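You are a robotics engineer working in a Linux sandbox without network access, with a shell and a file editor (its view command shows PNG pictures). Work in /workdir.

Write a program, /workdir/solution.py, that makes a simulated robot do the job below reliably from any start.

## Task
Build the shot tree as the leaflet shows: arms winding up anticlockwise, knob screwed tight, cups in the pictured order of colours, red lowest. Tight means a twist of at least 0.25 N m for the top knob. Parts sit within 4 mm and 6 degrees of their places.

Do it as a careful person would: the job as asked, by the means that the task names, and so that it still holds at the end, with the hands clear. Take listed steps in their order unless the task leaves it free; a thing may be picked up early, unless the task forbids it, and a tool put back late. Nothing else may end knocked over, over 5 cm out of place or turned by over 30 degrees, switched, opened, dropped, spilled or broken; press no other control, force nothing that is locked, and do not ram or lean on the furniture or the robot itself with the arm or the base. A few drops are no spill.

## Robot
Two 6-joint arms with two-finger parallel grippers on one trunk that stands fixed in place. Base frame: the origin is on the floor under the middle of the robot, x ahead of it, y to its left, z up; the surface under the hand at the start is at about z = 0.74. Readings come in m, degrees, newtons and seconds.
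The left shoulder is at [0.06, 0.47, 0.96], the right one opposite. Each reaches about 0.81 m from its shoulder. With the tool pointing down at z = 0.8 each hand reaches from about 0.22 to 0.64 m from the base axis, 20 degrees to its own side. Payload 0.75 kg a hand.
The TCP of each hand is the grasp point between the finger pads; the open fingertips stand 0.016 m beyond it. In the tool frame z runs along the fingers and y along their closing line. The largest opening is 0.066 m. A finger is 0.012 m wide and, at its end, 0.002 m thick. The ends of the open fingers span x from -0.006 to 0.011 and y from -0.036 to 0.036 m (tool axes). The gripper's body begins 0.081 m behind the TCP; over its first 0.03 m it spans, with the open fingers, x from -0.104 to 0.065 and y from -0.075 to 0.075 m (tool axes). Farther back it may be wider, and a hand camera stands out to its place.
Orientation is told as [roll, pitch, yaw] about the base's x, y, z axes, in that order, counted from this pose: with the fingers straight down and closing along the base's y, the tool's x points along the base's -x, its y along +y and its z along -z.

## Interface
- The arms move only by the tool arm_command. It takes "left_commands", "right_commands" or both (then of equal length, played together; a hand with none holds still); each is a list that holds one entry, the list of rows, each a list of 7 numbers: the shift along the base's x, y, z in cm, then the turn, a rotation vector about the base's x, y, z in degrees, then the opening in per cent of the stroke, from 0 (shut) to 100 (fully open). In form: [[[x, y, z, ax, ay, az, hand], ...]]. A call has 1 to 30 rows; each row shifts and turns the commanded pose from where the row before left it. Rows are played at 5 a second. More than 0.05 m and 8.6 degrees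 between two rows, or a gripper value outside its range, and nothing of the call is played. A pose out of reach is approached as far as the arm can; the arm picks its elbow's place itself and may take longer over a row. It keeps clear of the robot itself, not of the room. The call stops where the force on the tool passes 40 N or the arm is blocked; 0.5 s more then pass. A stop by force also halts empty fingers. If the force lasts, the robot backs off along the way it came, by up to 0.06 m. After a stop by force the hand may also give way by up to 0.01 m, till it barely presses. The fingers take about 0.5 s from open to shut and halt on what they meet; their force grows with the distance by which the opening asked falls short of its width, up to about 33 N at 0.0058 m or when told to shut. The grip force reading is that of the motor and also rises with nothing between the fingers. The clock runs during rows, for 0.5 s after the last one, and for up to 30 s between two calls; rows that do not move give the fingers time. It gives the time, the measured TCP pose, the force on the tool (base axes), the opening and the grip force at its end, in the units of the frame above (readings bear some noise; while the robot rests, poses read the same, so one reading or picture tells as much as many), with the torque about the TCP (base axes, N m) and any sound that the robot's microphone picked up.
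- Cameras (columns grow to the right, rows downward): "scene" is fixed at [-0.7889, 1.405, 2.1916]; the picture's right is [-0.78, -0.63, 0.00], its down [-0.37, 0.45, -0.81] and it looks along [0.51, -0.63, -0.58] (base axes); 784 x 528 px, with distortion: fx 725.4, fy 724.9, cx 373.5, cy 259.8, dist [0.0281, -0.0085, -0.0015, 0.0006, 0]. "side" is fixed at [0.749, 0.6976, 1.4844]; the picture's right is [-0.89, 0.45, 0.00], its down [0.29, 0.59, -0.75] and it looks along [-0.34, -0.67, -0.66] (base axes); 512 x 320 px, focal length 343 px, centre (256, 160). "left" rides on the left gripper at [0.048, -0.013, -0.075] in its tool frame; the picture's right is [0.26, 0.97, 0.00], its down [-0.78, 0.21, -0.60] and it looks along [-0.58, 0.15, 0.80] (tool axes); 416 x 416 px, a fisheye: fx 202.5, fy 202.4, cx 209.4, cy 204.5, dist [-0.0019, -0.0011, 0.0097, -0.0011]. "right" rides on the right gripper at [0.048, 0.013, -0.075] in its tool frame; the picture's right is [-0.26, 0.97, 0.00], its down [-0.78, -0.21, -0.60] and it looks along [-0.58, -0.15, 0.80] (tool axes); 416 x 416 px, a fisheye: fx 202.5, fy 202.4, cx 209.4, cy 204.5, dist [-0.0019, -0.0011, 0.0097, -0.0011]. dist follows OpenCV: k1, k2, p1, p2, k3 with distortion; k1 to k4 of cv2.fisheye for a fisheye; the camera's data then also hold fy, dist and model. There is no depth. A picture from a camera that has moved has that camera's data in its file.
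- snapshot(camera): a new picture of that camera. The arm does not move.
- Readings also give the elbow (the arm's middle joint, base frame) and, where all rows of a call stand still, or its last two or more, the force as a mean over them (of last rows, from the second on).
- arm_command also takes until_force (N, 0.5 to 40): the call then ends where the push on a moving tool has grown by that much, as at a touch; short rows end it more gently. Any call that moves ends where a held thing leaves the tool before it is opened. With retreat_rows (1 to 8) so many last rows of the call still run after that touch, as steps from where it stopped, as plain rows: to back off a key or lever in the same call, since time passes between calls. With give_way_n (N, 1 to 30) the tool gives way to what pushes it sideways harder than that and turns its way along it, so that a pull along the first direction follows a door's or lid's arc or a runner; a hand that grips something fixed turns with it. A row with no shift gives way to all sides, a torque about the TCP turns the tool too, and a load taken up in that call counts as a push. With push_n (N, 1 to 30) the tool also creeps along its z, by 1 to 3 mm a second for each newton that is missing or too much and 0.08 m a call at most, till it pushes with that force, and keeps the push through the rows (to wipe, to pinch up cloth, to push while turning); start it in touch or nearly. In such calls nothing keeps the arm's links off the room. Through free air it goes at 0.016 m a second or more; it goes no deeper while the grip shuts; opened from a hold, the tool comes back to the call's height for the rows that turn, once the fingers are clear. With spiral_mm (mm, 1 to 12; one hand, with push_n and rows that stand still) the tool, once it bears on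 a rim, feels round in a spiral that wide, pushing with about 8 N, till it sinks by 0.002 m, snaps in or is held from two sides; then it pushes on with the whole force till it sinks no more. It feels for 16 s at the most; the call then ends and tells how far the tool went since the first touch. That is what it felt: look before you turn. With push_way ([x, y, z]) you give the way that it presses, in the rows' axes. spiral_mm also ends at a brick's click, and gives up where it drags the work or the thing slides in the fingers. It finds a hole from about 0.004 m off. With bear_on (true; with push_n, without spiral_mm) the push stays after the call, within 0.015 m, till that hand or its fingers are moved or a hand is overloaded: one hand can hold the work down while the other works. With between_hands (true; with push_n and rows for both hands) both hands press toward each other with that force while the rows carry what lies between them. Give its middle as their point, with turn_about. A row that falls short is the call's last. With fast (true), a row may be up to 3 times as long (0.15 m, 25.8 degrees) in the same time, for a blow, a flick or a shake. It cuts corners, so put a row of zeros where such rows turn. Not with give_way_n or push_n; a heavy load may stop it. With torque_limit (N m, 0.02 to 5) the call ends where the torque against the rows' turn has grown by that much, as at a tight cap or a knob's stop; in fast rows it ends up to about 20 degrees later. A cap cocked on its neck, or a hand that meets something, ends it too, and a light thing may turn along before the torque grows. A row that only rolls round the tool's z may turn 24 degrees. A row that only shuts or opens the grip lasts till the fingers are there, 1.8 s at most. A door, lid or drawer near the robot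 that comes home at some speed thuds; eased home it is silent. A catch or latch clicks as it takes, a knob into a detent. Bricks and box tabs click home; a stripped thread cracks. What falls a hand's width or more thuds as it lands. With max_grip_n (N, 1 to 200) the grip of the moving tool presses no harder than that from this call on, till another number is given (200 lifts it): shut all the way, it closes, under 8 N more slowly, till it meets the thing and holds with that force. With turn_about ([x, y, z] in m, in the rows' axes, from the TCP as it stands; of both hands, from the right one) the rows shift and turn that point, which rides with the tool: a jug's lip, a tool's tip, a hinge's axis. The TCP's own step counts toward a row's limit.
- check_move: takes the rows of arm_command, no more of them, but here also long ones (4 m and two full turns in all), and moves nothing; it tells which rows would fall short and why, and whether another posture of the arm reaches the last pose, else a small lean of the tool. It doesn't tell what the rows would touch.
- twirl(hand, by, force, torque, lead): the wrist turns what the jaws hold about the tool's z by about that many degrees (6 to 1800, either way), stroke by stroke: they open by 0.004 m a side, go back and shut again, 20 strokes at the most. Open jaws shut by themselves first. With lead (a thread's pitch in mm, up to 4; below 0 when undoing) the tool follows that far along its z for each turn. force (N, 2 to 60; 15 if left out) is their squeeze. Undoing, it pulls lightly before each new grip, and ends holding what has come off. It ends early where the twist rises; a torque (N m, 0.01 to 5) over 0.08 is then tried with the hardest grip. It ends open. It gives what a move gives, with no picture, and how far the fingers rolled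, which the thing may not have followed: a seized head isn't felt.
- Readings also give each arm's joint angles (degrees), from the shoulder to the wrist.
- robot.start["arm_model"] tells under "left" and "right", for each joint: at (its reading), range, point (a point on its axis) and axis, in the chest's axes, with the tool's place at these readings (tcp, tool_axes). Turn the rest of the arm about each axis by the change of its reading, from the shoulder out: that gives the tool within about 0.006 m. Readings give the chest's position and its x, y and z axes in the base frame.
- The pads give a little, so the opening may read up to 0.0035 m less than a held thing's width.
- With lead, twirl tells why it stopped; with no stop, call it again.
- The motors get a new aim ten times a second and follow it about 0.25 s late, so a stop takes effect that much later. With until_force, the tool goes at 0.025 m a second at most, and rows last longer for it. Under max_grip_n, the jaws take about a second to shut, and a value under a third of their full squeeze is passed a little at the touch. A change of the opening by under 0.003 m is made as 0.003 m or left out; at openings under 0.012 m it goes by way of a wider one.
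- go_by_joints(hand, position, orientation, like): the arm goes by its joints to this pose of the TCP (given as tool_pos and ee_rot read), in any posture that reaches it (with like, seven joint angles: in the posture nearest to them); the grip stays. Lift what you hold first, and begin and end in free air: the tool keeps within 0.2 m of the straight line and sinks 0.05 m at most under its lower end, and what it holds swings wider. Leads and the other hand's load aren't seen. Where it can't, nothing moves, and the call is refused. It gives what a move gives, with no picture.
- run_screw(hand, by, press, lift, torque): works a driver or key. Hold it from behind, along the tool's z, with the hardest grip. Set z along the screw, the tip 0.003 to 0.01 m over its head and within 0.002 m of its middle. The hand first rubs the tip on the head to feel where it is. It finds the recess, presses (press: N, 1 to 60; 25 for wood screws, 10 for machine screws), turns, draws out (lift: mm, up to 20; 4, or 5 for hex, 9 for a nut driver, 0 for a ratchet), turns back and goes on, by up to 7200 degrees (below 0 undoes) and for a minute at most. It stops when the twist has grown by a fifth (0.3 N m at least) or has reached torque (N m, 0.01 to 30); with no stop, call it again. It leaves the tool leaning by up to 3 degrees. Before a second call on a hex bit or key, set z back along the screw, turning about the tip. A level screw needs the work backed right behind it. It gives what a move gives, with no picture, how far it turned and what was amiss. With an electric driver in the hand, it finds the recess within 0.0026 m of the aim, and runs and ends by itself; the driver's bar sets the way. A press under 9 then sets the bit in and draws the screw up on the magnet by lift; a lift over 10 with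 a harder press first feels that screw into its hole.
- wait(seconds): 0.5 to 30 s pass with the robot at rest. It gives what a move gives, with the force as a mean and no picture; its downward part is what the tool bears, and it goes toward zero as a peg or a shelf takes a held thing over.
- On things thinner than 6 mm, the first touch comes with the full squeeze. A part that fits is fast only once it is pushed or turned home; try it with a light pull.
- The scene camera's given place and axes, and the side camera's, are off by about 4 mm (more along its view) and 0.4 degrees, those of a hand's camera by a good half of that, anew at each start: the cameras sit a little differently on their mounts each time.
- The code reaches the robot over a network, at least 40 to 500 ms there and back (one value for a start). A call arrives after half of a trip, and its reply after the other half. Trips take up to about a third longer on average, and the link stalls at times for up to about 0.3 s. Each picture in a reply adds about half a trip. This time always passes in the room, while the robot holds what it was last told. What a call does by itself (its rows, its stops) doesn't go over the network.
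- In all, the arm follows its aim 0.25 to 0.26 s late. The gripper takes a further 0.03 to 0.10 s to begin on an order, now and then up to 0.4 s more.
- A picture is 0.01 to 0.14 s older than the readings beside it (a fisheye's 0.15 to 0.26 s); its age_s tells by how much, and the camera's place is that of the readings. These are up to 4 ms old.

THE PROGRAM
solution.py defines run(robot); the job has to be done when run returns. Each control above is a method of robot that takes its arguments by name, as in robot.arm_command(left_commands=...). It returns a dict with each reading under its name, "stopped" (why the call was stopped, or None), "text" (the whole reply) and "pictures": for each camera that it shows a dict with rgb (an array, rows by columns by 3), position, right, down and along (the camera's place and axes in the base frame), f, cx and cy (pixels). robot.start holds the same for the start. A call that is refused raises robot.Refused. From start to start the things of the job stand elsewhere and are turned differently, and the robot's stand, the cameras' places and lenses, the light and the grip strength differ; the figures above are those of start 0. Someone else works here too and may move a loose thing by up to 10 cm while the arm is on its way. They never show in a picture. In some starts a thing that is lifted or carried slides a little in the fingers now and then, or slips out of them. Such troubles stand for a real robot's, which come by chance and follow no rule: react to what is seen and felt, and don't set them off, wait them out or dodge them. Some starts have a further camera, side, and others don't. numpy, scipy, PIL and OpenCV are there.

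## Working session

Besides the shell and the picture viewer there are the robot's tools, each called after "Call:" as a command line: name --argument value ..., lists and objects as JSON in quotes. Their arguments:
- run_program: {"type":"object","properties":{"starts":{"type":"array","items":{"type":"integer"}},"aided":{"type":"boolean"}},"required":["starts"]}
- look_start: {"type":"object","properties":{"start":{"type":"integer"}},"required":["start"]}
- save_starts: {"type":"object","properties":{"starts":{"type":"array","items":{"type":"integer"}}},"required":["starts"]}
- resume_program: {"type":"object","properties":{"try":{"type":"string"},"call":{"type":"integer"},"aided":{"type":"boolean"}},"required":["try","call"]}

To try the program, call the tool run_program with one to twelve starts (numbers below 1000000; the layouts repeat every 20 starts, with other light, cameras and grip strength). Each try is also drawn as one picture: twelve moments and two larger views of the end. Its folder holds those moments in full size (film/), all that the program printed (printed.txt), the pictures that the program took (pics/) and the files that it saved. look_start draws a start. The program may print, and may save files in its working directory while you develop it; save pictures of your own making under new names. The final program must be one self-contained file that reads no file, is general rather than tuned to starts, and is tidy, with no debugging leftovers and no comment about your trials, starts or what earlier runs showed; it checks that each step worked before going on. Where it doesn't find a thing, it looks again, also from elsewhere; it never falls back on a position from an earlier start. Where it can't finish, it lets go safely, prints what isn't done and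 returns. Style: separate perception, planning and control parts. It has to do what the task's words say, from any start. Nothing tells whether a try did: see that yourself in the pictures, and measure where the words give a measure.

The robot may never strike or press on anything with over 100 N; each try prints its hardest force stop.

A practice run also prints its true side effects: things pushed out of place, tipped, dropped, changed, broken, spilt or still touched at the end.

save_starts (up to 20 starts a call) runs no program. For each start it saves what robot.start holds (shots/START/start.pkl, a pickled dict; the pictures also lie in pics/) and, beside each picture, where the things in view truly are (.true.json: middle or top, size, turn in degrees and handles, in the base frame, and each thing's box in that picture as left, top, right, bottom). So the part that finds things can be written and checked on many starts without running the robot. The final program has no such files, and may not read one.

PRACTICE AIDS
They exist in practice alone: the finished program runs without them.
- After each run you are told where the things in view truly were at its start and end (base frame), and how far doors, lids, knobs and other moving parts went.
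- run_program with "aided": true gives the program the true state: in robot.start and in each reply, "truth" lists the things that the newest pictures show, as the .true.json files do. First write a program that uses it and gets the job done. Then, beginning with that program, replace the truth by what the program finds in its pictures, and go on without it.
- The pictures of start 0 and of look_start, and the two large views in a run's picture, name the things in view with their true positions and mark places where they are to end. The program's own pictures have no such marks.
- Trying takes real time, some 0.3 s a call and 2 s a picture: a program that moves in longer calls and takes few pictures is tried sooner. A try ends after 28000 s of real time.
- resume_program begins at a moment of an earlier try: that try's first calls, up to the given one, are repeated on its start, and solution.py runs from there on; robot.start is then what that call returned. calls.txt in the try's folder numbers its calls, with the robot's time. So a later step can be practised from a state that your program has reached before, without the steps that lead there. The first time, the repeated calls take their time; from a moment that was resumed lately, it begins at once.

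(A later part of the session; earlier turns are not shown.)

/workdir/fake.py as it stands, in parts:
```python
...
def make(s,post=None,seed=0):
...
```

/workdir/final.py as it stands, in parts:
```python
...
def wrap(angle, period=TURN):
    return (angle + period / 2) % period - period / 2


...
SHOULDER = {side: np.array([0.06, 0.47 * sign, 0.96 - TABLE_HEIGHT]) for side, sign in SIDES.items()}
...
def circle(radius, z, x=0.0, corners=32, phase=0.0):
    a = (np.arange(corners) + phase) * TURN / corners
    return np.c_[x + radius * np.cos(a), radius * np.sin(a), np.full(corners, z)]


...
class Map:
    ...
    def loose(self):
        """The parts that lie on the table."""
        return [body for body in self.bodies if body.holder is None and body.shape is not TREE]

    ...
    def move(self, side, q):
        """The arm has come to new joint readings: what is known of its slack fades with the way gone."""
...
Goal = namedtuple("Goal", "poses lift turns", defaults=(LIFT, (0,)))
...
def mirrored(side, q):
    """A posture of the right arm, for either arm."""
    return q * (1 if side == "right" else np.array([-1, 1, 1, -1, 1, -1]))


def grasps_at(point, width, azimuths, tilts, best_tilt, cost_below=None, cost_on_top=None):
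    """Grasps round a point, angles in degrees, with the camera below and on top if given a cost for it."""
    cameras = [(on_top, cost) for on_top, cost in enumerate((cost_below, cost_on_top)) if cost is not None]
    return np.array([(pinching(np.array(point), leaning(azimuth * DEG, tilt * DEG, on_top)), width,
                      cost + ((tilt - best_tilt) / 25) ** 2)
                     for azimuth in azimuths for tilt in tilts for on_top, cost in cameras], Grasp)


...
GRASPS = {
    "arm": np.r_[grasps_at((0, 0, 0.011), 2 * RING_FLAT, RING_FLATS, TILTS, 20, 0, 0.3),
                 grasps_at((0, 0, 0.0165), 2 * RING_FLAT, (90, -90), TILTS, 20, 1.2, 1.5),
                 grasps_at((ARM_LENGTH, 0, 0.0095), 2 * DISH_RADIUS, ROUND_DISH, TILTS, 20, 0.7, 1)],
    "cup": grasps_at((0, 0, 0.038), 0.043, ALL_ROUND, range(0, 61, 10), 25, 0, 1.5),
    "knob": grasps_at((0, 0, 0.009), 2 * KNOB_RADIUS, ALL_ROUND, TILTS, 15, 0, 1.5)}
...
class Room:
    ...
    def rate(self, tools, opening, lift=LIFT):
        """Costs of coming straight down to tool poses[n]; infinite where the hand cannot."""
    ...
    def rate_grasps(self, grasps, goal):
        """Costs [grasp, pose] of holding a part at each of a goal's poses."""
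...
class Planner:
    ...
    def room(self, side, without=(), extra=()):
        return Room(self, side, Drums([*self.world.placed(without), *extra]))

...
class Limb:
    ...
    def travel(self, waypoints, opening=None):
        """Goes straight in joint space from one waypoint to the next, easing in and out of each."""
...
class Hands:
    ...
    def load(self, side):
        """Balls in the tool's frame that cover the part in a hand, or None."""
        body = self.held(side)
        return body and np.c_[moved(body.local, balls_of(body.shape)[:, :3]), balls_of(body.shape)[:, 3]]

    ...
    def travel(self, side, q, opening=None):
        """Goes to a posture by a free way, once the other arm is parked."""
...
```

```bash
cd /workdir; cat dev_main.py; cat dev_wedge.py; cat dev_far.py; cat harness.py; cat devlog.py
```

```text
import os; os.environ['OMP_NUM_THREADS']=os.environ['OPENBLAS_NUM_THREADS']='1'
import sys; sys.path.insert(0,'/workdir')
import harness, devlog, cv2
cv2.setNumThreads(1)
P=harness.load()
def job(robot):
    P.trace=lambda kind,*a:kind=='job' and devlog.attach(P,a[0],robot)
    P.run(robot)
def run(robot): harness.main(robot,job)
"from the end of 039_start1109: does the program see the leaning cup and set it again?"
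import os; os.environ['OMP_NUM_THREADS']=os.environ['OPENBLAS_NUM_THREADS']='1'
import sys; sys.path.insert(0,'/workdir')
import harness, devlog, cv2, numpy as np
here=os.getcwd(); os.chdir('/workdir'); import q2; W,arms,cups=q2.built(8); os.chdir(here)
P=q2.P
def job(robot):
    pics={s:robot.snapshot(camera=s)['pictures'][s] for s in P.SIDES}
    robot.start=dict(robot.wait(seconds=0.5),pictures=pics)
    j=P.Job(robot); h=j.hands; j.world=h.world=j.planner.world=W
    j.tree,j.knob,j.arms,j.cups,j.stack,j.tight=W.bodies[0],W.bodies[-1],arms,cups,list(arms),True
    for s,l in h.limbs.items(): W.move(s,l.q)
    devlog.attach(P,j,robot); j.survey=lambda:None
    def truth():
        for t in robot.snapshot(camera='scene').get('truth',[]):
            if 'cup' in t['name']: print('TRUE',t['name'],t['centre'],t['tilt'])
    W.put(cups[6],P.IN_DISH,P.spread((1.8,1.8,1.2),(3.5,3.5,1)),arms[6])
    for v in h.view_from_above(W.pose(cups[6])[:3,3]+0.03*P.UP,0.16,55*P.DEG,1): pass
    o=j.in_dish(6); print('before',o[:3,3]*1000,P.tilt_of(o)/P.DEG,j.is_set(6))
    j.build(); h.withdraw(); truth(); print('The shot' ,[n for n,_ in j.to_do()])
def run(robot): harness.main(robot,job)
import os; os.environ['OMP_NUM_THREADS']=os.environ['OPENBLAS_NUM_THREADS']='1'
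import sys; sys.path.insert(0,'/workdir')
import harness, devlog, cv2, numpy as np
cv2.setNumThreads(1)
P=harness.load()
far=lambda c:min(np.hypot(*(c-P.SHOULDER[s][:2])) for s in P.SIDES)
def inject(job,robot):
    "practice only: parts are first put at the very edge of the reach, then taken from there"
    rng=np.random.default_rng(int(abs(robot.start['left_tool_pos'][0]*1e4+robot.start['right_tool_pos'][1]*1e7)))
    H=job.hands; W=job.world; Pl=job.planner; queue=list(range(9))
    def step():
        k=queue.pop(0); arms=sorted(job.arms,key=lambda b:-far(b.centre()[:2]))
        if k==0: step.body=arms[0]
        if k==3: step.body=job.knob
        if k==6: step.body=[a for a in arms if Pl.access(a).cost<2][0]
        b=step.body
        if k%3==2: return
        if k%3==1: return job.clear_away(b)
        balls=P.balls_of(b.shape); dr=W.drums([b]); best=None; n=0
        for _ in range(6000):
            c=np.array([rng.uniform(0.58,0.72),rng.uniform(-0.2,0.2)])
            if not 0.728<far(c)<0.74: continue
            T=P.flat_pose(*c,rng.uniform(0,6.28))@P.flat_pose(-b.shape.centre[0],0); pts=P.moved(T,balls[:,:3])
            if (dr.distance(pts)-balls[:,3]).min()<0.02 or (pts[:,0]+balls[:,3]>np.interp(pts[:,1],Pl.extent.y,Pl.extent.far)-0.01).any(): continue
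            old=b.local; b.local=T; cost=Pl.access(b).cost; b.local=old
            if not np.isfinite(cost): continue
            m=Pl.direct(b,P.GRASPS[b.shape.name],P.Goal(T[None])); n+=1
            if m.side and (best is None or cost>best[0]): best=cost,m
            if n>25: break
        print('FAR',b.name,best and (best[0],far(best[1].pose[:2,3]),W.readings(best[1].side,best[1].pose@best[1].grasp['tool'])/P.DEG))
        if best: H.shift(b,best[1])
    job.to_do=lambda:[('far',step)]*len(queue); job.inspect=lambda:[]
def job(robot):
    def start(kind,*a):
        if kind=='job': devlog.attach(P,a[0],robot); inject(a[0],robot)
    P.trace=start
    P.run(robot)
def run(robot): harness.main(robot,job)
import pickle,sys,glob,time,traceback,types,cv2,numpy as np
np.set_printoptions(precision=2,suppress=True,linewidth=200)
def load(parts='*',root='/workdir/src'):
    m=types.ModuleType('prog'); sys.modules['prog']=m; m.trace=lambda *a:None
    for f in sorted(glob.glob(root+'/'+parts+'_*.py')): exec(compile(open(f).read(),f,'exec'),m.__dict__)
    return m
def slim(r):
    r=dict(r); r.pop('arm_model',None)
    r['pictures']={c:dict(p,rgb=cv2.imencode('.png',p['rgb'])[1]) for c,p in (r.get('pictures') or {}).items()}
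    return r
def fat(r):
    r=dict(r); r['pictures']={c:dict(p,rgb=cv2.imdecode(p['rgb'],1)) for c,p in r['pictures'].items()}
    return r
class Recorder:
    def __init__(s,robot):
        s.robot=robot; s.start=robot.start; s.Refused=robot.Refused; s.log=[]; s.file=open('log.pkl','wb'); s.keep('start',{},robot.start)
    def keep(s,name,k,r): s.log.append(0); pickle.dump((name,k,slim(r)),s.file); s.file.flush(); s.time=r.get('time_s',getattr(s,'__dict__').get('time'))
    def __getattr__(s,name):
        def call(**k):
            r=getattr(s.robot,name)(**k); s.keep(name,k,r); return r
        return call
def main(robot,f):
    rec=Recorder(robot); out=sys.stdout; sys.stdout=open('out.txt','w',buffering=1); t=time.time(); c=time.process_time()
    try: f(rec)
    except Exception: traceback.print_exc(file=sys.stdout); print(traceback.format_exc()[-600:],file=out)
    finally:
        sys.stdout.close(); sys.stdout=out; print(''.join(l for l in open('out.txt') if l.startswith(('Setback','Stopping','Not done','The shot','While')))[-900:],end='')
        print('calls',len(rec.log),'real',round(time.time()-t),'cpu',round(time.process_time()-c))
def log(run,start=None):
    f=open(glob.glob('/workdir/runs/%03d_start%s'%(run,'*' if start is None else start))[0]+'/log.pkl','rb'); L=[]
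    while f.peek(1): L.append(pickle.load(f))
    return L[0] if isinstance(L[0],list) else L
import numpy as np,pickle,cv2,os
def attach(P,job,rec=None,draw=True):
    D=P.DEG; fits=[]; W=job.world; os.makedirs('ov',exist_ok=True)
    def n(): return len(rec.log)-1 if rec else 0
    def trace(kind,*a):
        if kind=='force': a[0].force=a[1]
        elif kind=='fit':
            v,b,e,share,f=a; T=P.invert(v.camera)@W.pose(b)@P.from_twist(f.twist); fits.append((b,share,f,v.project(P.moved(T,e.points)),v))
        elif kind=='look':
            v=a[0]; F=[f for f in fits if f[4] is v]; fits.clear()
            print('   look c%d'%n(),' '.join('%s%s:%.2f/%.2f/%d'%(b.name[:3],'*' if b.holder in P.SIDES else '',s,f.quality,f.surprise) for b,s,f,_,_ in F if b.holder in P.SIDES or b.shape is P.TREE or f.quality<0.6 or f.surprise>15),'n',len(F),*['LOST '+b.name for b in W.bodies if b.lost])
            if draw:
                im=cv2.resize(np.clip(v.tone[:,:,::-1]*185,0,255).astype(np.uint8),None,fx=2,fy=2,interpolation=cv2.INTER_CUBIC)
                for b,s,f,px,_ in F:
                    for p in px: cv2.circle(im,(int(round(p[0]*2+.5)),int(round(p[1]*2+.5))),1,(0,255,0) if b.seen else (0,0,255),-1)
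                cv2.imwrite('ov/%04d.jpg'%n(),im,[1,88])
        elif kind=='travel': print('   travel c%d'%n(),a[0][0],a[1]/D)
        elif kind=='path':
            T=W.tool(a[0]); L=job.hands.limbs[a[0]]; print('   path c%d'%n(),a[0][0],'at',T[:3,3]*1000,'err',(T[:3,3]-a[1][:3,3])*1000,P.to_twist(P.pose(T[:3,:3]@a[1][:3,:3].T))[3:]/D,'F',L.force,'T',L.torque,'w %.1f'%(L.width*1000))
        elif kind=='align': print('   align',a[0]/[1e-3,1e-3,D])
        elif kind=='again': print('   again c%d'%n(),a[0].name,*['| %.2f q %.2f c(%d %d %d) tilt %d up(%.1f %.1f) yaw %d%s'%(sc,q,*(P.moved(T,a[0].shape.centre[None])[0]*1000),P.tilt_of(T)/D,*T[2,:2],P.yaw_of(T)/D,' on' if on else '') for sc,q,T,on in a[1]])
        elif kind=='found': a[1]<0.45 and print('weak',a[0],a[1])
        elif kind=='yaw': print('yaw',((a[0]-a[0].min())[::2]*1000).round().astype(int))
        elif kind=='step':
            o=[]
            for x in a:
                if getattr(x,'dtype',None)==P.Grasp: T=x['tool']; x='tilt %d %s az %d%s cost %.1f'%(round(np.arccos(-T[2,2])/D),'top' if T[2,0]>0 else 'below',round(np.arctan2(T[1,2],T[0,2])/D),' dish' if T[0,3]>0.05 else '',x['cost'])
                o.append(round(float(x),4) if isinstance(x,float) else x)
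            print('c%d'%n(),*o)
        else: print('  ',kind,*a)
    P.trace=trace
```

```bash
cd /workdir; cat > m3.py <<'EOF'
import fake,pickle,numpy as np,glob,sys,itertools,time
P=fake.P; D=P.DEG
rows=sum((pickle.load(open(f,'rb')) for f in sorted(glob.glob('m1?.pkl'))),[])
def restore(r):
    s=r[5]; R,j=fake.make(r[0]%20,seed=r[0]//20); W=j.world
    for b,(n,c,h,l,hang) in zip(W.bodies,s['bodies']): b.holder=None if h is None else W.bodies[h]; b.local=l.copy(); b.hanging=hang
    j.stack=[W.bodies[i] for i in s['stack']]; j.tight=s['tight']; j.planner.extent.__dict__.update(s['extent']); W.calibration=s['cal']
    for h,L in j.hands.limbs.items(): L.travel([P.mirrored(h,P.PARK)]); W.move(h,L.q)
    j.survey=lambda:None
    return R,j,W.bodies[s['i']]
d=lambda c:min(np.hypot(*(c[:2]-P.SHOULDER[s][:2])) for s in P.SIDES)
fails=[r for r in rows if np.isinf(r[4])]
if __name__=='__main__':
  pts=np.vstack([P.circle(0.021,0.014,P.ARM_LENGTH,12),P.circle(0.016,0.021,0,8)])
  G=np.concatenate([P.grasps_at(p+[0,0,0.002],0,P.ALL_ROUND,(25,40,46,50,54,58,62),20,0,0.3) for p in pts]); print(len(G))
  n=ok=0
  for r in fails:
    if r[2]!='arm': continue
    R,j,b=restore(r); W=j.world; t=time.process_time()
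    best=min((j.planner.room(s,W.loose()).rate(b.local@G['tool'],0.0,0.02).min(),s) for s in P.SIDES)
    n+=1; ok+=np.isfinite(best[0])
    print(r[0],r[1],'stack',r[3],'ring %.3f dish %.3f near %.3f'%(d(b.local[:3,3]),d((b.local@P.IN_DISH)[:3,3]),r[5]['near']),'%.1f'%best[0],best[1],'%.1fs'%(time.process_time()-t))
  print(ok,n)
EOF
timeout 550 python3 m3.py | tail -130 | awk '{print}' | cut -c1-80 | (head -70; echo ...; tail -1)
```

```text
6720
20 5 stack 4 ring 0.739 dish 0.777 near 0.217 0.7 left 0.1s
21 10 stack 7 ring 0.762 dish 0.752 near 0.236 1.4 right 0.1s
21 10 stack 7 ring 0.694 dish 0.630 near 0.113 0.0 right 0.3s
21 10 stack 7 ring 0.781 dish 0.768 near 0.253 inf left 0.1s
22 1 stack 0 ring 0.827 dish 0.754 near 0.287 1.7 right 0.1s
23 6 stack 5 ring 0.739 dish 0.790 near 0.405 0.7 left 0.1s
23 8 stack 7 ring 0.773 dish 0.748 near 0.319 1.1 left 0.1s
25 9 stack 6 ring 0.746 dish 0.728 near 0.323 0.2 left 0.1s
25 9 stack 6 ring 0.750 dish 0.760 near 0.297 1.1 left 0.1s
25 9 stack 6 ring 0.751 dish 0.782 near 0.377 1.3 left 0.1s
25 9 stack 6 ring 0.763 dish 0.739 near 0.344 0.6 left 0.1s
25 12 stack 7 ring 0.676 dish 0.712 near 0.171 0.0 right 0.2s
25 12 stack 7 ring 0.695 dish 0.734 near 0.184 0.5 right 0.1s
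25 12 stack 7 ring 0.804 dish 0.757 near 0.266 1.5 left 0.1s
26 9 stack 7 ring 0.759 dish 0.725 near 0.202 0.3 right 0.1s
27 1 stack 0 ring 0.763 dish 0.845 near 0.306 inf left 0.1s
27 1 stack 0 ring 0.757 dish 0.820 near 0.305 1.9 right 0.1s
29 11 stack 7 ring 0.792 dish 0.804 near 0.358 inf left 0.1s
29 11 stack 7 ring 0.747 dish 0.789 near 0.345 1.3 left 0.1s
30 1 stack 0 ring 0.751 dish 0.763 near 0.225 1.4 right 0.1s
30 1 stack 0 ring 0.753 dish 0.835 near 0.268 1.6 right 0.1s
30 9 stack 6 ring 0.514 dish 0.537 near 0.104 0.0 left 0.5s
31 1 stack 0 ring 0.826 dish 0.809 near 0.247 inf left 0.1s
31 1 stack 0 ring 0.764 dish 0.772 near 0.188 inf left 0.1s
31 1 stack 0 ring 0.756 dish 0.763 near 0.200 1.9 left 0.1s
31 1 stack 0 ring 0.805 dish 0.782 near 0.238 inf left 0.1s
34 4 stack 2 ring 0.741 dish 0.815 near 0.231 1.0 left 0.1s
37 4 stack 3 ring 0.742 dish 0.809 near 0.235 1.0 right 0.1s
50 1 stack 0 ring 0.733 dish 0.799 near 0.230 0.7 right 0.1s
50 1 stack 0 ring 0.747 dish 0.771 near 0.217 1.1 left 0.1s
50 1 stack 0 ring 0.753 dish 0.842 near 0.260 1.7 right 0.1s
50 1 stack 0 ring 0.774 dish 0.798 near 0.250 inf left 0.1s
51 1 stack 0 ring 0.757 dish 0.758 near 0.215 1.9 right 0.1s
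51 1 stack 0 ring 0.751 dish 0.772 near 0.210 1.4 left 0.1s
51 1 stack 0 ring 0.764 dish 0.738 near 0.189 2.0 right 0.1s
51 1 stack 0 ring 0.786 dish 0.783 near 0.218 inf left 0.1s
51 1 stack 0 ring 0.794 dish 0.785 near 0.225 inf left 0.1s
51 1 stack 0 ring 0.788 dish 0.797 near 0.233 inf left 0.1s
52 9 stack 6 ring 0.502 dish 0.439 near 0.102 0.0 left 0.5s
52 10 stack 7 ring 0.749 dish 0.776 near 0.320 1.4 left 0.1s
52 10 stack 7 ring 0.750 dish 0.794 near 0.320 1.4 left 0.1s
52 10 stack 7 ring 0.741 dish 0.815 near 0.366 0.8 left 0.1s
53 1 stack 0 ring 0.783 dish 0.796 near 0.261 inf left 0.1s
53 1 stack 0 ring 0.758 dish 0.855 near 0.277 1.7 right 0.1s
53 1 stack 0 ring 0.756 dish 0.822 near 0.244 1.7 right 0.1s
54 5 stack 4 ring 0.708 dish 0.784 near 0.171 0.1 left 0.2s
54 5 stack 4 ring 0.734 dish 0.824 near 0.222 0.7 left 0.1s
56 2 stack 0 ring 0.735 dish 0.829 near 0.263 0.7 right 0.1s
57 7 stack 6 ring 0.700 dish 0.633 near 0.134 0.0 right 0.3s
57 7 stack 6 ring 0.694 dish 0.611 near 0.129 0.0 right 0.3s
57 9 stack 7 ring 0.675 dish 0.710 near 0.170 0.0 left 0.2s
57 9 stack 7 ring 0.753 dish 0.776 near 0.296 1.9 left 0.1s
57 9 stack 7 ring 0.681 dish 0.767 near 0.171 inf left 0.2s
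57 9 stack 7 ring 0.777 dish 0.823 near 0.274 inf left 0.1s
57 9 stack 7 ring 0.765 dish 0.845 near 0.259 inf left 0.1s
57 9 stack 7 ring 0.743 dish 0.796 near 0.264 1.4 left 0.1s
57 9 stack 7 ring 0.731 dish 0.805 near 0.233 inf left 0.1s
57 9 stack 7 ring 0.746 dish 0.814 near 0.294 1.3 left 0.1s
57 9 stack 7 ring 0.764 dish 0.806 near 0.261 inf left 0.1s
57 9 stack 7 ring 0.764 dish 0.830 near 0.267 inf left 0.1s
57 9 stack 7 ring 0.767 dish 0.842 near 0.281 inf left 0.1s
58 8 stack 6 ring 0.754 dish 0.835 near 0.217 1.9 left 0.1s
58 8 stack 6 ring 0.751 dish 0.813 near 0.272 1.3 left 0.1s
45 63
...
```

```bash
cd /workdir; python3 - <<'EOF'
import cv2,glob,json,numpy as np
for s in range(20):
    for c in ['scene','side']:
        try: th=json.load(open(f'shots/{s}/pics/000_{c}.true.json'))['things']
        except FileNotFoundError: continue
        if s==0: print({t['name'] for t in th})
print(sorted(glob.glob('runs/043_start1217/pics/*'))[:30])
EOF
ls v | head -80 | tr '\n' ' '
```

```text
{'tree arm', 'green shot cup', 'teal shot cup', 'pink shot cup', 'orange shot cup', 'blue shot cup', 'yellow shot cup', 'purple shot cup', 'red shot cup'}
{'tree arm', 'green shot cup', 'teal shot cup', 'pink shot cup', 'orange shot cup', 'blue shot cup', 'yellow shot cup', 'purple shot cup', 'red shot cup'}
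['runs/043_start1217/pics/000_left.json', 'runs/043_start1217/pics/000_left.png', 'runs/043_start1217/pics/000_right.json', 'runs/043_start1217/pics/000_right.png', 'runs/043_start1217/pics/000_scene.json', 'runs/043_start1217/pics/000_scene.png', 'runs/043_start1217/pics/000_side.json', 'runs/043_start1217/pics/000_side.png', 'runs/043_start1217/pics/006_right.json', 'runs/043_start1217/pics/006_right.png', 'runs/043_start1217/pics/009_right.json', 'runs/043_start1217/pics/009_right.png', 'runs/043_start1217/pics/011_right.json', 'runs/043_start1217/pics/011_right.png', 'runs/043_start1217/pics/015_right.json', 'runs/043_start1217/pics/015_right.png', 'runs/043_start1217/pics/018_right.json', 'runs/043_start1217/pics/018_right.png', 'runs/043_start1217/pics/020_right.json', 'runs/043_start1217/pics/020_right.png', 'runs/043_start1217/pics/023_right.json', 'runs/043_start1217/pics/023_right.png', 'runs/043_start1217/pics/025_right.json', 'runs/043_start1217/pics/025_right.png', 'runs/043_start1217/pics/031_left.json', 'runs/043_start1217/pics/031_left.png', 'runs/043_start1217/pics/034_left.json', 'runs/043_start1217/pics/034_left.png', 'runs/043_start1217/pics/036_left.json', 'runs/043_start1217/pics/036_left.png']
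a.png askew.pkl b.png b1.png b2.png c.png d.png f0.txt f1.txt f43.png p1109.png q2.png q5.png r202.txt r208.txt seen_300.pkl seen_301.pkl seen_303.pkl seen_305.pkl seen_309.pkl seen_310.pkl seen_311.pkl seen_312.pkl seen_315.pkl snaps_29_202.pkl snaps_29_208.pkl trav_202.pkl trav_204.pkl trav_206.pkl trav_207.pkl trav_208.pkl trav_213.pkl trav_214.pkl trav_216.pkl trav_218.pkl trav_300.pkl trav_301.pkl trav_303.pkl trav_305.pkl trav_309.pkl trav_310.pkl trav_311.pkl trav_312.pkl trav_315.pkl x4a.txt x4b.txt 
```

```bash
cd /workdir; python3 - <<'EOF'
import cv2,glob,json,numpy as np
ims=[]
for run in sorted(glob.glob('runs/043_*'))+sorted(glob.glob('runs/039_*')):
    fs=sorted(glob.glob(run+'/pics/0[0-4]*_*t.png'))
    ims.append((run,fs))
run,fs=ims[7]
M=[cv2.putText(cv2.imread(f),f[-14:],(5,20),0,0.6,(0,255,255),1) for f in fs[2:18]]
M+= [M[0]*0]*(16-len(M))
cv2.imwrite('v/a.png',cv2.resize(np.vstack([np.hstack(M[i:i+4]) for i in range(0,16,4)]),None,fx=0.7,fy=0.7,interpolation=cv2.INTER_AREA))
EOF
```

```text
(no output)
```

View /workdir/v/a.png

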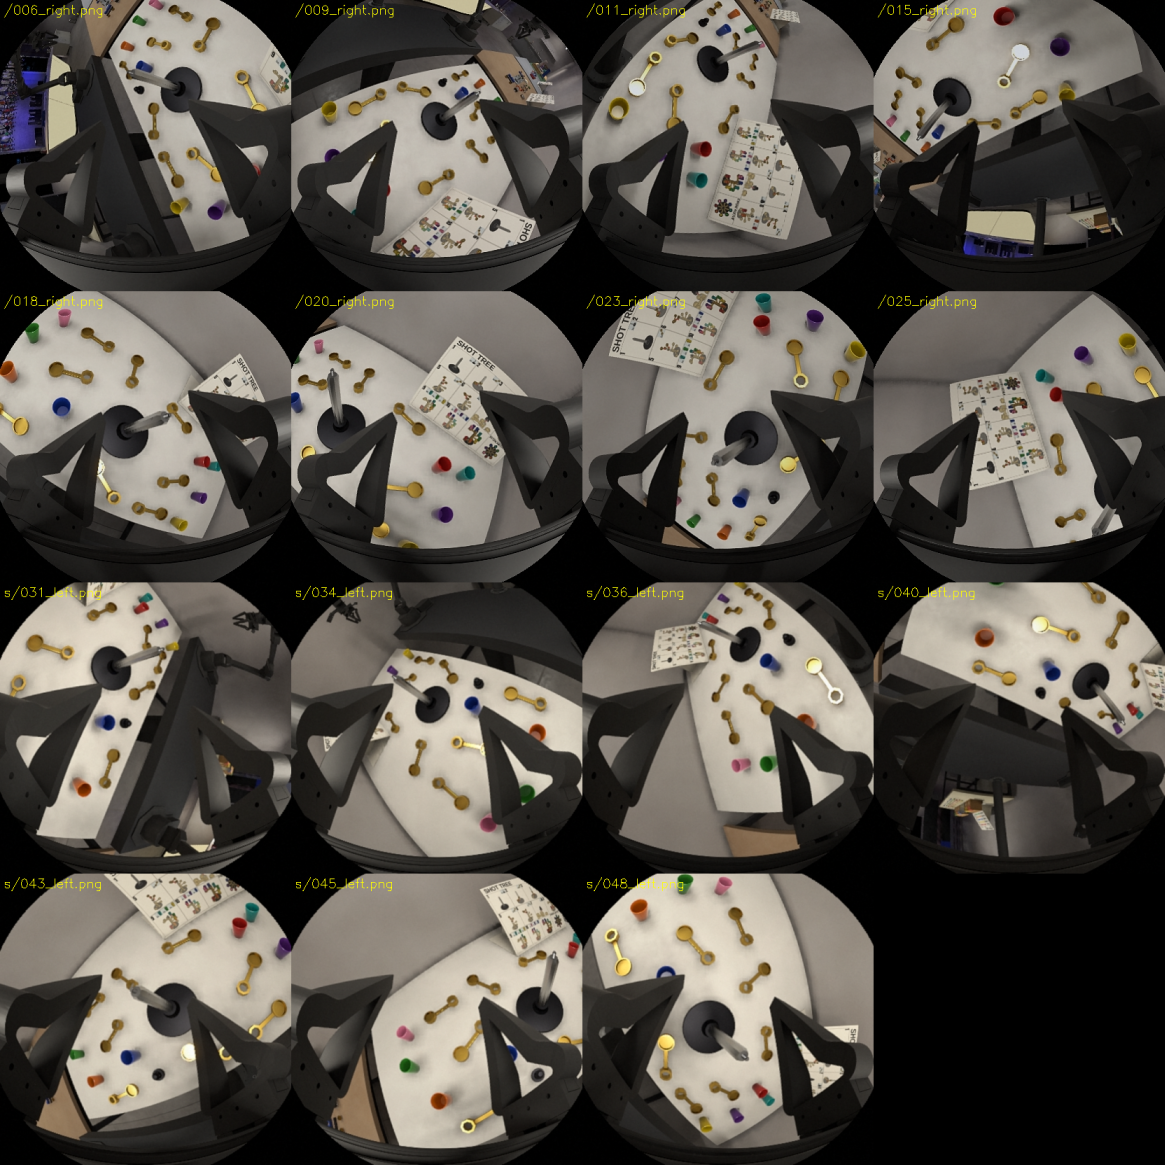

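```bash
cd /workdir; cat > m4.py <<'EOF'
import cv2,glob,json,numpy as np
def views(f):
    j=json.load(open(f[:-4]+'.json')); im=cv2.imread(f)
    return j,im
j=json.load(open('runs/043_start1217/pics/020_right.json')); print(j)
def warp(f,centre,size=520,fov=0.33):
    j,im=views(f); R=np.array([j['right'],j['down'],j['along']]); p=np.array(j['position'])
    a=centre-p; dist=np.linalg.norm(a); a/=dist; r=np.cross([0,0,-1],a); r/=np.linalg.norm(r); d=np.cross(a,r)
    u,v=np.meshgrid(np.linspace(-1,1,size),np.linspace(-1,1,size)); X=(a*dist+u[...,None]*r*fov+v[...,None]*d*fov)@R.T
    o=np.hypot(X[...,0],X[...,1]); th=np.arctan2(o,X[...,2]); k=j['dist']; th=th*(1+k[0]*th**2+k[1]*th**4+k[2]*th**6+k[3]*th**8)
    return cv2.remap(im,(j['cx']+j['f']*X[...,0]/o*th).astype('f4'),(j['cy']+j['f']*X[...,1]/o*th).astype('f4'),cv2.INTER_CUBIC)
ref=warp('runs/043_start1217/pics/020_right.png',np.array([0.75,-0.24,0.82]),700,0.25); cv2.imwrite('v/a.png',ref)
EOF
python3 m4.py
```

```text
{'position': [0.3453, -0.2061, 1.1335], 'right': [0.3951, -0.802, 0.448], 'down': [-0.675, -0.5843, -0.4506], 'along': [0.6231, -0.1243, -0.7721], 'f': 202.5, 'cx': 209.4, 'cy': 204.5, 'fy': 202.4, 'dist': [-0.0019, -0.0011, 0.0097, -0.0011], 'model': 'fisheye', 'age_s': 0.19}
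```

View /workdir/v/a.png

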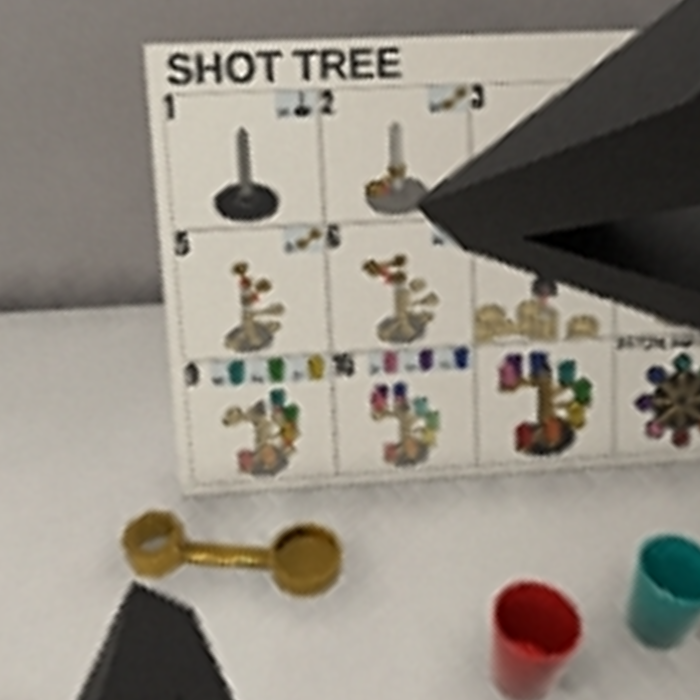

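```bash
cd /workdir; cat >> m4.py <<'EOF'
sift=cv2.SIFT_create(contrastThreshold=0.02); mask=np.zeros((700,700),np.uint8); cv2.fillPoly(mask,[np.array([(150,45),(600,35),(410,205),(540,330),(699,340),(699,465),(185,490)])],255)
kr,dr=sift.detectAndCompute(cv2.cvtColor(ref,6),mask); out=[]
for run in sorted(glob.glob('runs/039_*'))+sorted(glob.glob('runs/043_*')):
    best=(0,np.zeros((250,640,3),np.uint8))
    for f in sorted(glob.glob(run+'/pics/*_*t.png'))[2:18]:
        for y in (-0.2,0.2):
            im=warp(f,np.array([0.77,y,0.82]),900,0.32); k,d=sift.detectAndCompute(cv2.cvtColor(im,6),None)
            if d is None or len(k)<10: continue
            m=[a for a,b in cv2.BFMatcher().knnMatch(dr,d,2) if a.distance<0.8*b.distance]
            if len(m)<15: continue
            H,inl=cv2.findHomography(np.float32([k[a.trainIdx].pt for a in m]),np.float32([kr[a.queryIdx].pt for a in m]),cv2.RANSAC,3)
            if H is None or inl.sum()<15: continue
            w=cv2.warpPerspective(im,H,(800,500))[235:485,160:800]; score=inl.sum()*((w[:,300:].max(2)>90).mean()>0.8)
            if score>best[0]: best=score,w
    out.append(cv2.putText(best[1].copy(),run[-4:],(5,20),0,0.7,(0,0,255),2))
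cv2.imwrite('v/a.png',cv2.resize(np.vstack([np.hstack(out[i:i+4]) for i in range(0,20,4)]),None,fx=0.7,fy=0.7,interpolation=cv2.INTER_AREA))
EOF
timeout 560 python3 m4.py >/dev/null
```

```text
(no output)
```

View /workdir/v/a.png

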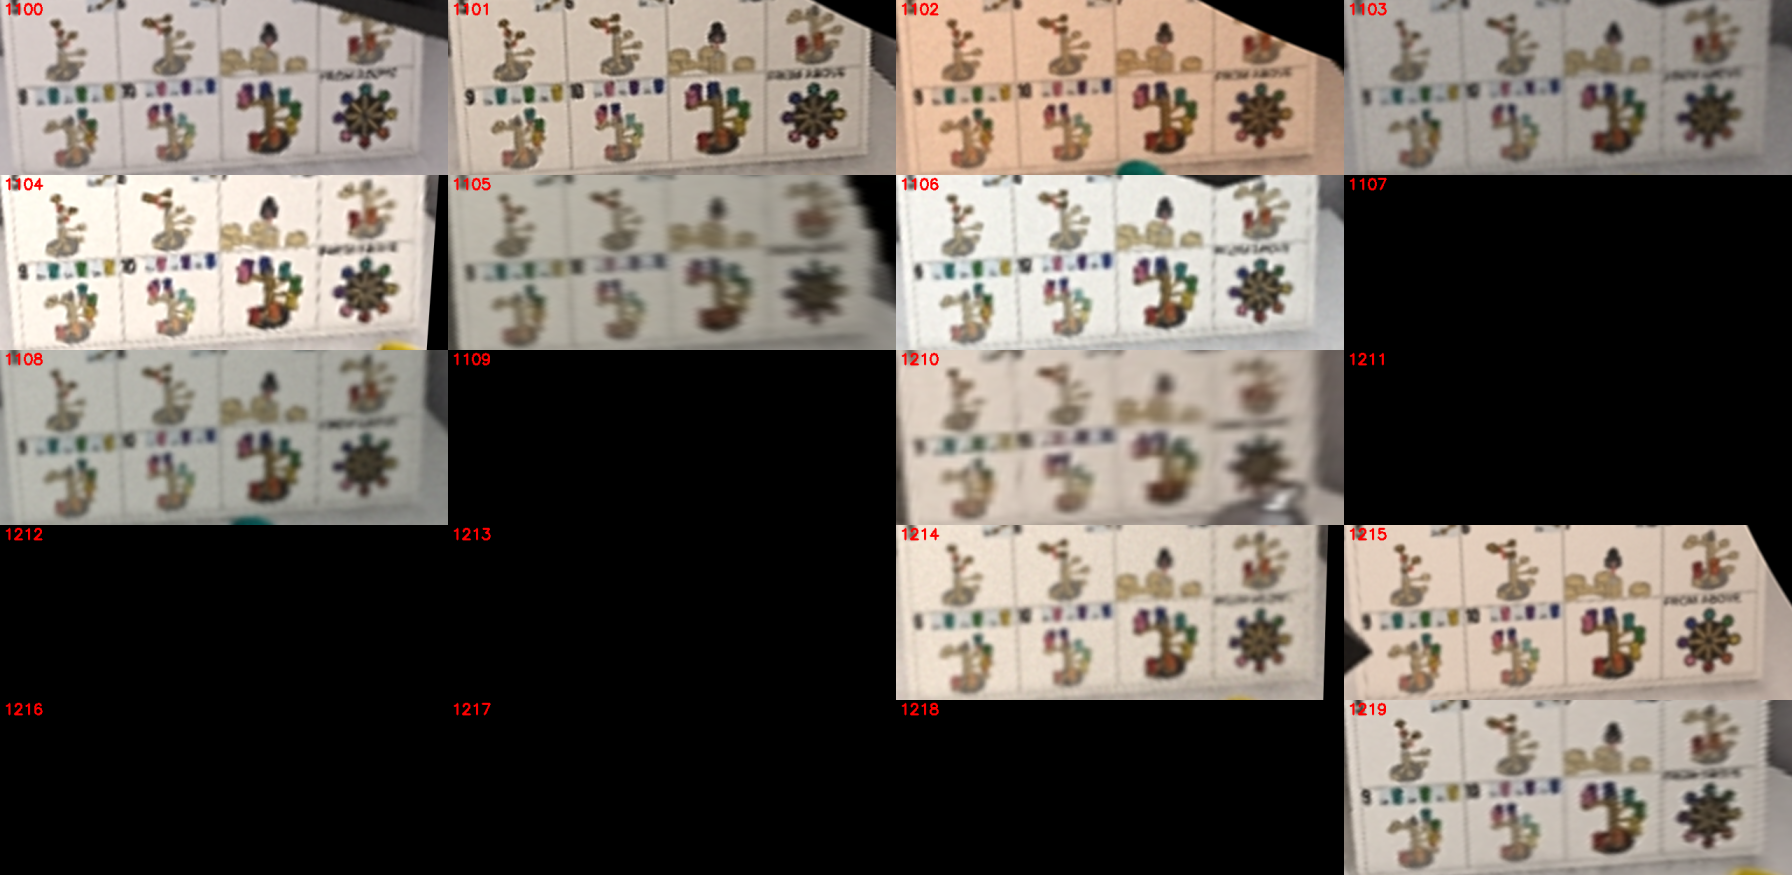

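```bash
cd /workdir; cat > m5.py <<'EOF'
from m3 import *
def edge(point,width,short,azs,tilts):
    return np.concatenate([P.grasps_at(np.array(point)-short*np.array([np.cos(a*D),np.sin(a*D),0]),width,[a],tilts,20,0,0.3) for a in azs])
T=(5,15,25,33,40,46,50,54,58,62); AZ=np.arange(0,360,7.5)
ring=[a for a in AZ if abs(P.wrap(a,180))<=60]; 
opts={
 'anyaz':{'arm':edge((0,0,0.0165),0.038,0,AZ,T)},
 'short':{'arm':np.r_[edge((0,0,0.0165),0.038,0.005,AZ,T),edge((P.ARM_LENGTH,0,0.0115),0.044,0.008,AZ,T)],'cup':edge((0,0,0.046),0.043,0.006,AZ,T+(66,70)),'knob':edge((0,0,0.009),0.036,0.005,AZ,T)},
 'bar':{'arm':np.concatenate([P.grasps_at((x,0,0.007),0.01,(0,180),T,20,0,0.3) for x in (0.03,0.04,0.05,0.06)])},
 'hook':{'arm':np.r_[edge((0,0,0.025),0,0.004,AZ,T),edge((P.ARM_LENGTH,0,0.018),0,0.012,AZ,T)]},
}
res={}
for r in fails:
    R,j,b=restore(r); W=j.world; o={}
    for name,G in opts.items():
        for lift in (0.055,0.025):
            g=G.get(r[2])
            o[name,lift]=np.inf if g is None else min(j.planner.room(s,W.loose()).rate_grasps(g,P.Goal(b.local[None],lift)).min() for s in P.SIDES)
    o['lift']=min(j.planner.room(s,W.loose()).rate_grasps(P.GRASPS[r[2]],P.Goal(b.local[None],0.025)).min() for s in P.SIDES)
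    res.setdefault((r[2],'far' if np.isinf(r[5]['free']) else 'tree'),[]).append(o)
for k,v in res.items():
    print(k,len(v),{n:int(sum(np.isfinite(o[n]) for o in v)) for n in v[0]})
EOF
timeout 550 python3 m5.py
```

```text
('arm', 'far') 106 {('anyaz', 0.055): 15, ('anyaz', 0.025): 15, ('short', 0.055): 44, ('short', 0.025): 46, ('bar', 0.055): 0, ('bar', 0.025): 0, ('hook', 0.055): 60, ('hook', 0.025): 60, 'lift': 0}
('arm', 'tree') 24 {('anyaz', 0.055): 8, ('anyaz', 0.025): 10, ('short', 0.055): 17, ('short', 0.025): 22, ('bar', 0.055): 0, ('bar', 0.025): 0, ('hook', 0.055): 21, ('hook', 0.025): 22, 'lift': 8}
('cup', 'tree') 45 {('anyaz', 0.055): 0, ('anyaz', 0.025): 0, ('short', 0.055): 26, ('short', 0.025): 34, ('bar', 0.055): 0, ('bar', 0.025): 0, ('hook', 0.055): 0, ('hook', 0.025): 0, 'lift': 22}
('cup', 'far') 43 {('anyaz', 0.055): 0, ('anyaz', 0.025): 0, ('short', 0.055): 15, ('short', 0.025): 19, ('bar', 0.055): 0, ('bar', 0.025): 0, ('hook', 0.055): 0, ('hook', 0.025): 0, 'lift': 0}
('knob', 'tree') 7 {('anyaz', 0.055): 0, ('anyaz', 0.025): 0, ('short', 0.055): 2, ('short', 0.025): 6, ('bar', 0.055): 0, ('bar', 0.025): 0, ('hook', 0.055): 0, ('hook', 0.025): 0, 'lift': 3}
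('knob', 'far') 7 {('anyaz', 0.055): 0, ('anyaz', 0.025): 0, ('short', 0.055): 1, ('short', 0.025): 1, ('bar', 0.055): 0, ('bar', 0.025): 0, ('hook', 0.055): 0, ('hook', 0.025): 0, 'lift': 0}
```

```bash
cd /workdir; cat sub.py; sed -n 480,715p src/b_perception.py
```

```text
A,B,C,Dd,E,F=['/workdir/src/'+n+'.py' for n in ('a_geometry','b_perception','c_planning','d_control','e_handling','f_job')]
def sub(f,a,b):
    s=open(f).read(); assert s.count(a)==1,(f,a,s.count(a)); open(f,'w').write(s.replace(a,b))
def cut(f,a,b,new):
    "replace from the start of a up to (not including) b"
    s=open(f).read(); assert s.count(a)==1,(f,a,s.count(a)); i=s.index(a); j=s.index(b,i+1) if b else len(s); open(f,'w').write(s[:i]+new+s[j:])

    def shove(self, body):
        """Covariance of how a part may have been pushed or may have slid unnoticed."""
        if body.holder in SIDES:
            return spread(4, 6)
        if body.holder is not None:
            return spread(0, (0, 0, 3)) if body.shape is ARM else spread(2, (3, 3, 0))
        return spread((6, 6, 0.1), (0.1, 0.1, 5)) if tilt_of(body.local) < 0.1 else spread(5, 5)

    def filled(self, view, body):
        """How far the picture has a part's colour where the map has the part."""
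        camera, points = view.camera, moved(self.pose(body), balls_of(body.shape)[:, :3])
        pixels = view.project(moved(invert(camera), points))
        shown = (sample(view.clear, pixels) > 0.99) & ~self.drums([body]).hide(points, camera[:3, 3], 0.002)
        return sample(view.likeness(body.colour), pixels)[shown].mean() if shown.any() else 1.0


# ======================================================================================================
# Perception: finding the parts
# ======================================================================================================

GRID_STEP = 0.003
GRID = np.stack(np.meshgrid(*(np.arange(*span, GRID_STEP) for span in WORK_AREA.T), indexing="ij"), 2)
PLAIN_COLOURS = ["red", "green", "teal", "blue", "purple", "pink"]
ON_TABLE = spread((4, 4, 0.1), (0.1, 0.1, 4))
ASKEW_IN_DISH = IN_DISH @ pose(rot(2, np.arange(8) * FACET)) @ pose(rot(1, 42 * DEG), (-0.008, 0, 0.011))


def cup_blob(view, colour):
    """Pixel and rough place of the patch that looks most like the cup of that colour, or None."""
    _, labels, stats, middles = cv2.connectedComponentsWithStats((view.likeness(colour) > 0.5).astype(np.uint8))
    eye = view.read[:3, 3]
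    places = on_level(eye, view.rays(middles) @ view.read[:3, :3].T, CUP.centre[2])
    areas = stats[:, 4] * (np.linalg.norm(places - eye, axis=1) / view.focal[0]) ** 2
    shown = np.bincount(labels.ravel(), view.clear.ravel()) / stats[:, 4]
    good = (areas > 0.001) & (areas < 0.006) & (shown > 0.9) & in_work_area(places, 0.08)
    good &= stats[:, 4] > 0.5 * stats[:, 2] * stats[:, 3]
    k = np.argmax(good * stats[:, 4])
    return (middles[k], places[k]) if good.any() else None


def calibrate_roughly(world, views):
    """Finds the joint offsets that make all views agree on where the plainly coloured cups stand."""
    blobs = [(n, c, *blob) for n, view in enumerate(views) for c, colour in enumerate(PLAIN_COLOURS)
             if (blob := cup_blob(view, colour))]
    guess = np.array([np.median([place[:2] for _, k, _, place in blobs if k == c] or [(0.5, 0)], 0)
                      for c in range(len(PLAIN_COLOURS))])

    def misses(x, tolerance):
        for side, offsets in zip(SIDES, x[:12].reshape(2, 6)):
            world.calibration[side][OFFSETS] = 3 * DEG * offsets
        to_camera = [invert(world.camera(view.side, view.q)) for view in views]
        cups = np.c_[guess + 0.1 * x[12:].reshape(-1, 2), np.full(len(guess), CUP.centre[2])]
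        off = np.array([views[n].project(moved(to_camera[n], cups[[c]]))[0] - pixel for n, c, pixel, _ in blobs])
        return np.r_[x, (off / 3 / np.sqrt(1 + (off ** 2).sum(1, keepdims=True) / tolerance ** 2)).ravel()]

    if len(blobs) < 12:
        raise Trouble("too few cups in sight")
    x = np.zeros(12 + guess.size)
    for tolerance in (60, 20, 8):
        result = least_squares(misses, x, args=(tolerance,), xtol=1e-3, ftol=1e-3)
        x = result.x
    trace("rough", len(blobs), np.percentile(np.abs(3 * misses(x, 1000)[len(x):]), (50, 90, 100)))
    misses(x, 8)
    for view in views:
        view.camera = world.camera(view.side, view.q)
    slots = np.r_[tuple(world.slot(side, OFFSETS) for side in SIDES)]
    world.doubt[np.ix_(slots, slots)] = 2 * (3 * DEG) ** 2 * np.linalg.inv(result.jac.T @ result.jac)[:12, :12]


def overhead(world, views, colour, height):
    """A map of how much a level shows a colour in the views, leaving out what known parts cover."""
    points = np.dstack([GRID, np.full(GRID.shape[:2], height)])
    total, weight = np.zeros((2,) + GRID.shape[:2], np.float32)
    for view in views:
        camera = view.camera
        free = view.clear.copy()
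        for body in world.bodies:
            if not body.astray():
                for piece in itertools.chain(*body.shape.layers):
                    view.paint(free, moved(invert(camera) @ world.pose(body), piece), 0)
        pixels = view.project(moved(invert(camera), points))
        steep = ramp(unit(camera[:3, 3] - points)[..., 2], 0.3, 0.8)
        seen = steep * sample(cv2.erode(free, np.ones((3, 3), np.uint8)), pixels)
        total += seen * sample(view.likeness(colour), pixels)
        weight += seen
    return total / (weight + 0.03 * len(views))


def stencil(shape, T):
    """A filter that answers to the part's outline from above in a pose T."""
    half = int((np.abs(moved(T, np.vstack(shape.layers[0]))[:, :2]).max() + 0.016) / GRID_STEP)
    inside = np.zeros((2 * half + 1,) * 2, np.uint8)
    for piece, value in [(piece, 1) for piece in shape.layers[0]] + [(mouth, 0) for mouth in shape.hole]:
        cells = 16 * (moved(T, piece)[:, 1::-1] / GRID_STEP + half)
        cv2.fillConvexPoly(inside, cv2.convexHull(cells.astype(np.int32)), value, shift=4)
    gap = cv2.distanceTransform(1 - inside, cv2.DIST_L2, 3)
    around = (gap > 1.5) & (gap < 5)
    return (inside / inside.sum() - around / around.sum()).astype(np.float32)


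def likely_poses(world, views, body, rest, count=1, near=None):
    """The best few (score, pose) for a part that lies on the table as it does in the pose rest."""
    shape = body.shape
    centre = moved(rest, shape.centre[None])[0]
    evidence = overhead(world, views, body.colour, centre[2])
    is_round = shape is not ARM and abs(rest[2, 2]) > 0.99
    turned = pose(rot(2, np.arange(1 if is_round else 60) * 6 * DEG)) @ flat_pose(*-centre[:2]) @ rest
    scores = np.array([cv2.filter2D(evidence, -1, stencil(shape, T), borderType=cv2.BORDER_REPLICATE) for T in turned])
    best, which = scores.max(0), scores.argmax(0)
    if near is not None:
        best -= 0.3 * ramp(np.linalg.norm(GRID - near[:2], axis=2), 0.12, 0.4)
    found = []
    for _ in range(count):
        cell = np.unravel_index(best.argmax(), best.shape)
        found.append((best[cell], flat_pose(*GRID[cell]) @ turned[which[cell]]))
        best[np.linalg.norm(GRID - GRID[cell], axis=2) < 0.045] = -1
    return found


def post_yaw(views, tree):
    """The tree's turn, up to a facet, at which the post's creases lie on the sharpest edges; None if unclear."""
    yaws = yaw_of(tree.local) + np.arange(-22.5, 22.5, 1.0) * DEG
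    scores = np.zeros(len(yaws))
    for view in views:
        for k, yaw in enumerate(yaws):
            T = invert(view.camera) @ flat_pose(*tree.local[:2, 3], yaw)
            edges = edges_of(TREE, invert(T)[:3, 3], 1 / view.focal[0])
            if not edges.outer.all():
                pixels, normals, _ = project_edges(view, T, edges)
                products = np.c_[normals[:, 0] ** 2, normals.prod(1), normals[:, 1] ** 2]
                slope = np.sqrt(np.maximum((sample(view.slopes, pixels) * products).sum(1), 0))
                weight = sample(view.clear, pixels) * (edges.points[:, 2] > 0.14)
                scores[k] += (weight * np.minimum(slope, 0.05)).sum() / (weight.sum() + 100)
    trace("yaw", scores)
    return yaws[scores.argmax()] if scores.max() - np.median(scores) > 0.007 * np.sqrt(len(views)) else None


def find_parts(world, views):
    """Puts the tree, the cups, the arms and the knob on the map; those it does not find count as lost."""
    for shape, colour, count in ([(TREE, "dark", 1)] + [(CUP, colour, 1) for colour in PLAIN_COLOURS]
                                 + [(ARM, "gold", 8), (CUP, "orange", 1), (CUP, "yellow", 1), (KNOB, "dark", 1)]):
        bodies = [world.add(shape, colour) for _ in range(count)]
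        for body in bodies:
            body.lost = True
        for body, (score, T) in zip(bodies, likely_poses(world, views, bodies[0], np.eye(4), count)):
            trace("found", body.name, score, T)
            if score > 0.25:
                world.put(body, T, ON_TABLE)


def find_tree(world, views):
    """Looks for the tree after it was moved; its arms tell how it is turned. Tells whether it is found."""
    tree = world.bodies[0]
    score, T = likely_poses(world, views, tree, np.eye(4), 1, tree.local[:3, 3])[0]
    turns = np.arange(-180, 180, 2) * DEG
    poses = T @ pose(rot(2, yaw_of(tree.local) + turns))
    match = -0.1 * np.abs(turns)
    for (_, arm), view in itertools.product(world.placed([b for b in world.bodies if b.holder is not tree]), views):
        points = moved(invert(view.camera) @ poses @ invert(tree.local) @ arm, balls_of(ARM)[:, :3])
        match += sample(view.likeness("gold"), view.project(points)).mean(1)
    trace("tree again", score, T[:2, 3] * 1000, turns[match.argmax()] / DEG, match.max(), np.median(match))
    if score > 0.2:
        world.put(tree, poses[match.argmax()], ON_TABLE)
    return not tree.lost


def resting_poses(shape):
    """The ways in which a part can lie on the table, upright first."""
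    turns = {"arm": [rot(1, 184 * DEG), rot(0, 90 * DEG) @ rot(2, 3 * DEG), rot(0, -90 * DEG) @ rot(2, -3 * DEG)],
             "cup": [rot(1, 84.4 * DEG), rot(1, np.pi)], "knob": [rot(1, 110 * DEG), rot(1, np.pi)]}
    return [resting(shape, R) for R in [np.eye(3)] + turns[shape.name]]


def refit(world, views, body, T, doubt, holder=None):
    """Tries a pose for a part on some views. Gives the mean quality of the fits and the fitted pose."""
    qualities, body.holder, body.local = [], holder, T
    for view in views:
        edges, share = world.visible_edges(view, body)
        if share > 0.25 and edges.outer.sum() >= 12:
            fit = fit_pose(view, invert(view.camera) @ world.pose(body), edges, view.likeness(body.colour), doubt)
            qualities.append(fit.quality * (fit.surprise < 40))
            body.local = body.local @ from_twist(fit.twist)
            doubt = np.linalg.inv(np.linalg.inv(doubt) + fit.information) + spread(1, 1)
    return np.mean(qualities or 0), body.local


def find_in_hand(world, view, body):
    """Looks for a held part that has swung round between the fingertips."""
    local = body.local
    fits = [refit(world, [view], body, T @ local, spread(4, 7), view.side) for T in swung(np.arange(-96, 97, 12) * DEG)]
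    quality, T = max(fits, key=lambda fit: fit[0])
    trace("in hand", [round(float(fit[0]), 2) for fit in fits])
    body.local, body.seen = local, quality > 0.6
    if body.seen:
        world.put(body, T, spread(2, 2), view.side)


def reversed_arm(T):
    """The pose of an arm with its ring and its dish the other way round."""
    middle = moved(T, np.array([[ARM_LENGTH / 2 + 0.002, 0, 0]]))[0]
    return flat_pose(*middle[:2], np.pi) @ flat_pose(*-middle[:2]) @ T


def guesses(world, views, body):
    """Poses worth trying for a part that is not where it was, each with a covariance and a holder."""
    found = [(body.local, world.shove(body) + spread(1, 1), body.holder)]
    if body.shape is CUP and body.holder is not None:
        found += [(T, spread(3, 7), body.holder) for T in ASKEW_IN_DISH]
    for rest in resting_poses(body.shape):
        for score, T in likely_poses(world, views, body, rest, 2, world.pose(body)[:3, 3]):
            for T in [] if score < 0.15 else [T, reversed_arm(T)] if body.shape is ARM else [T]:
                level = adjoint(pose(T[:3, :3].T, body.shape.centre))
                found.append((T, level @ spread((7, 7, 1), (1.5, 1.5, 9)) @ level.T, None))
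                found.append((raised(T, 0.011), level @ spread(7, 8) @ level.T, None))  # on top of something
    return found


def find_again(world, views, body):
    """Looks for a lost part in some views, in any way that it can lie. Gives the quality of the fit if it is found."""
    holder, local, tries = body.holder, body.local, []
    for T, doubt, on in guesses(world, views, body):
        quality, T = refit(world, views, body, T, doubt, on)
        if quality > 0.4:
            quality, T = refit(world, views[::-1], body, T, doubt / 6, on)
            filled = np.mean([world.filled(view, body) for view in views])
            tries.append((quality + 0.3 * filled - 0.04 * body.awry() + 0.1 * (on is not None), quality, T, on))
    score, quality, T, on = max(tries, key=lambda t: t[0], default=(0, 0, None, None))
    trace("again", body, sorted(tries, key=lambda t: -t[0])[:3])
    body.holder, body.local = holder, local
    if score < 0.85:
        return 0.0
    world.put(body, T, spread(3, 4), on)
    if on is None and not body.awry():
        world.put(body, flat_pose(*T[:2, 3], yaw_of(T)), ON_TABLE)
    return quality
```

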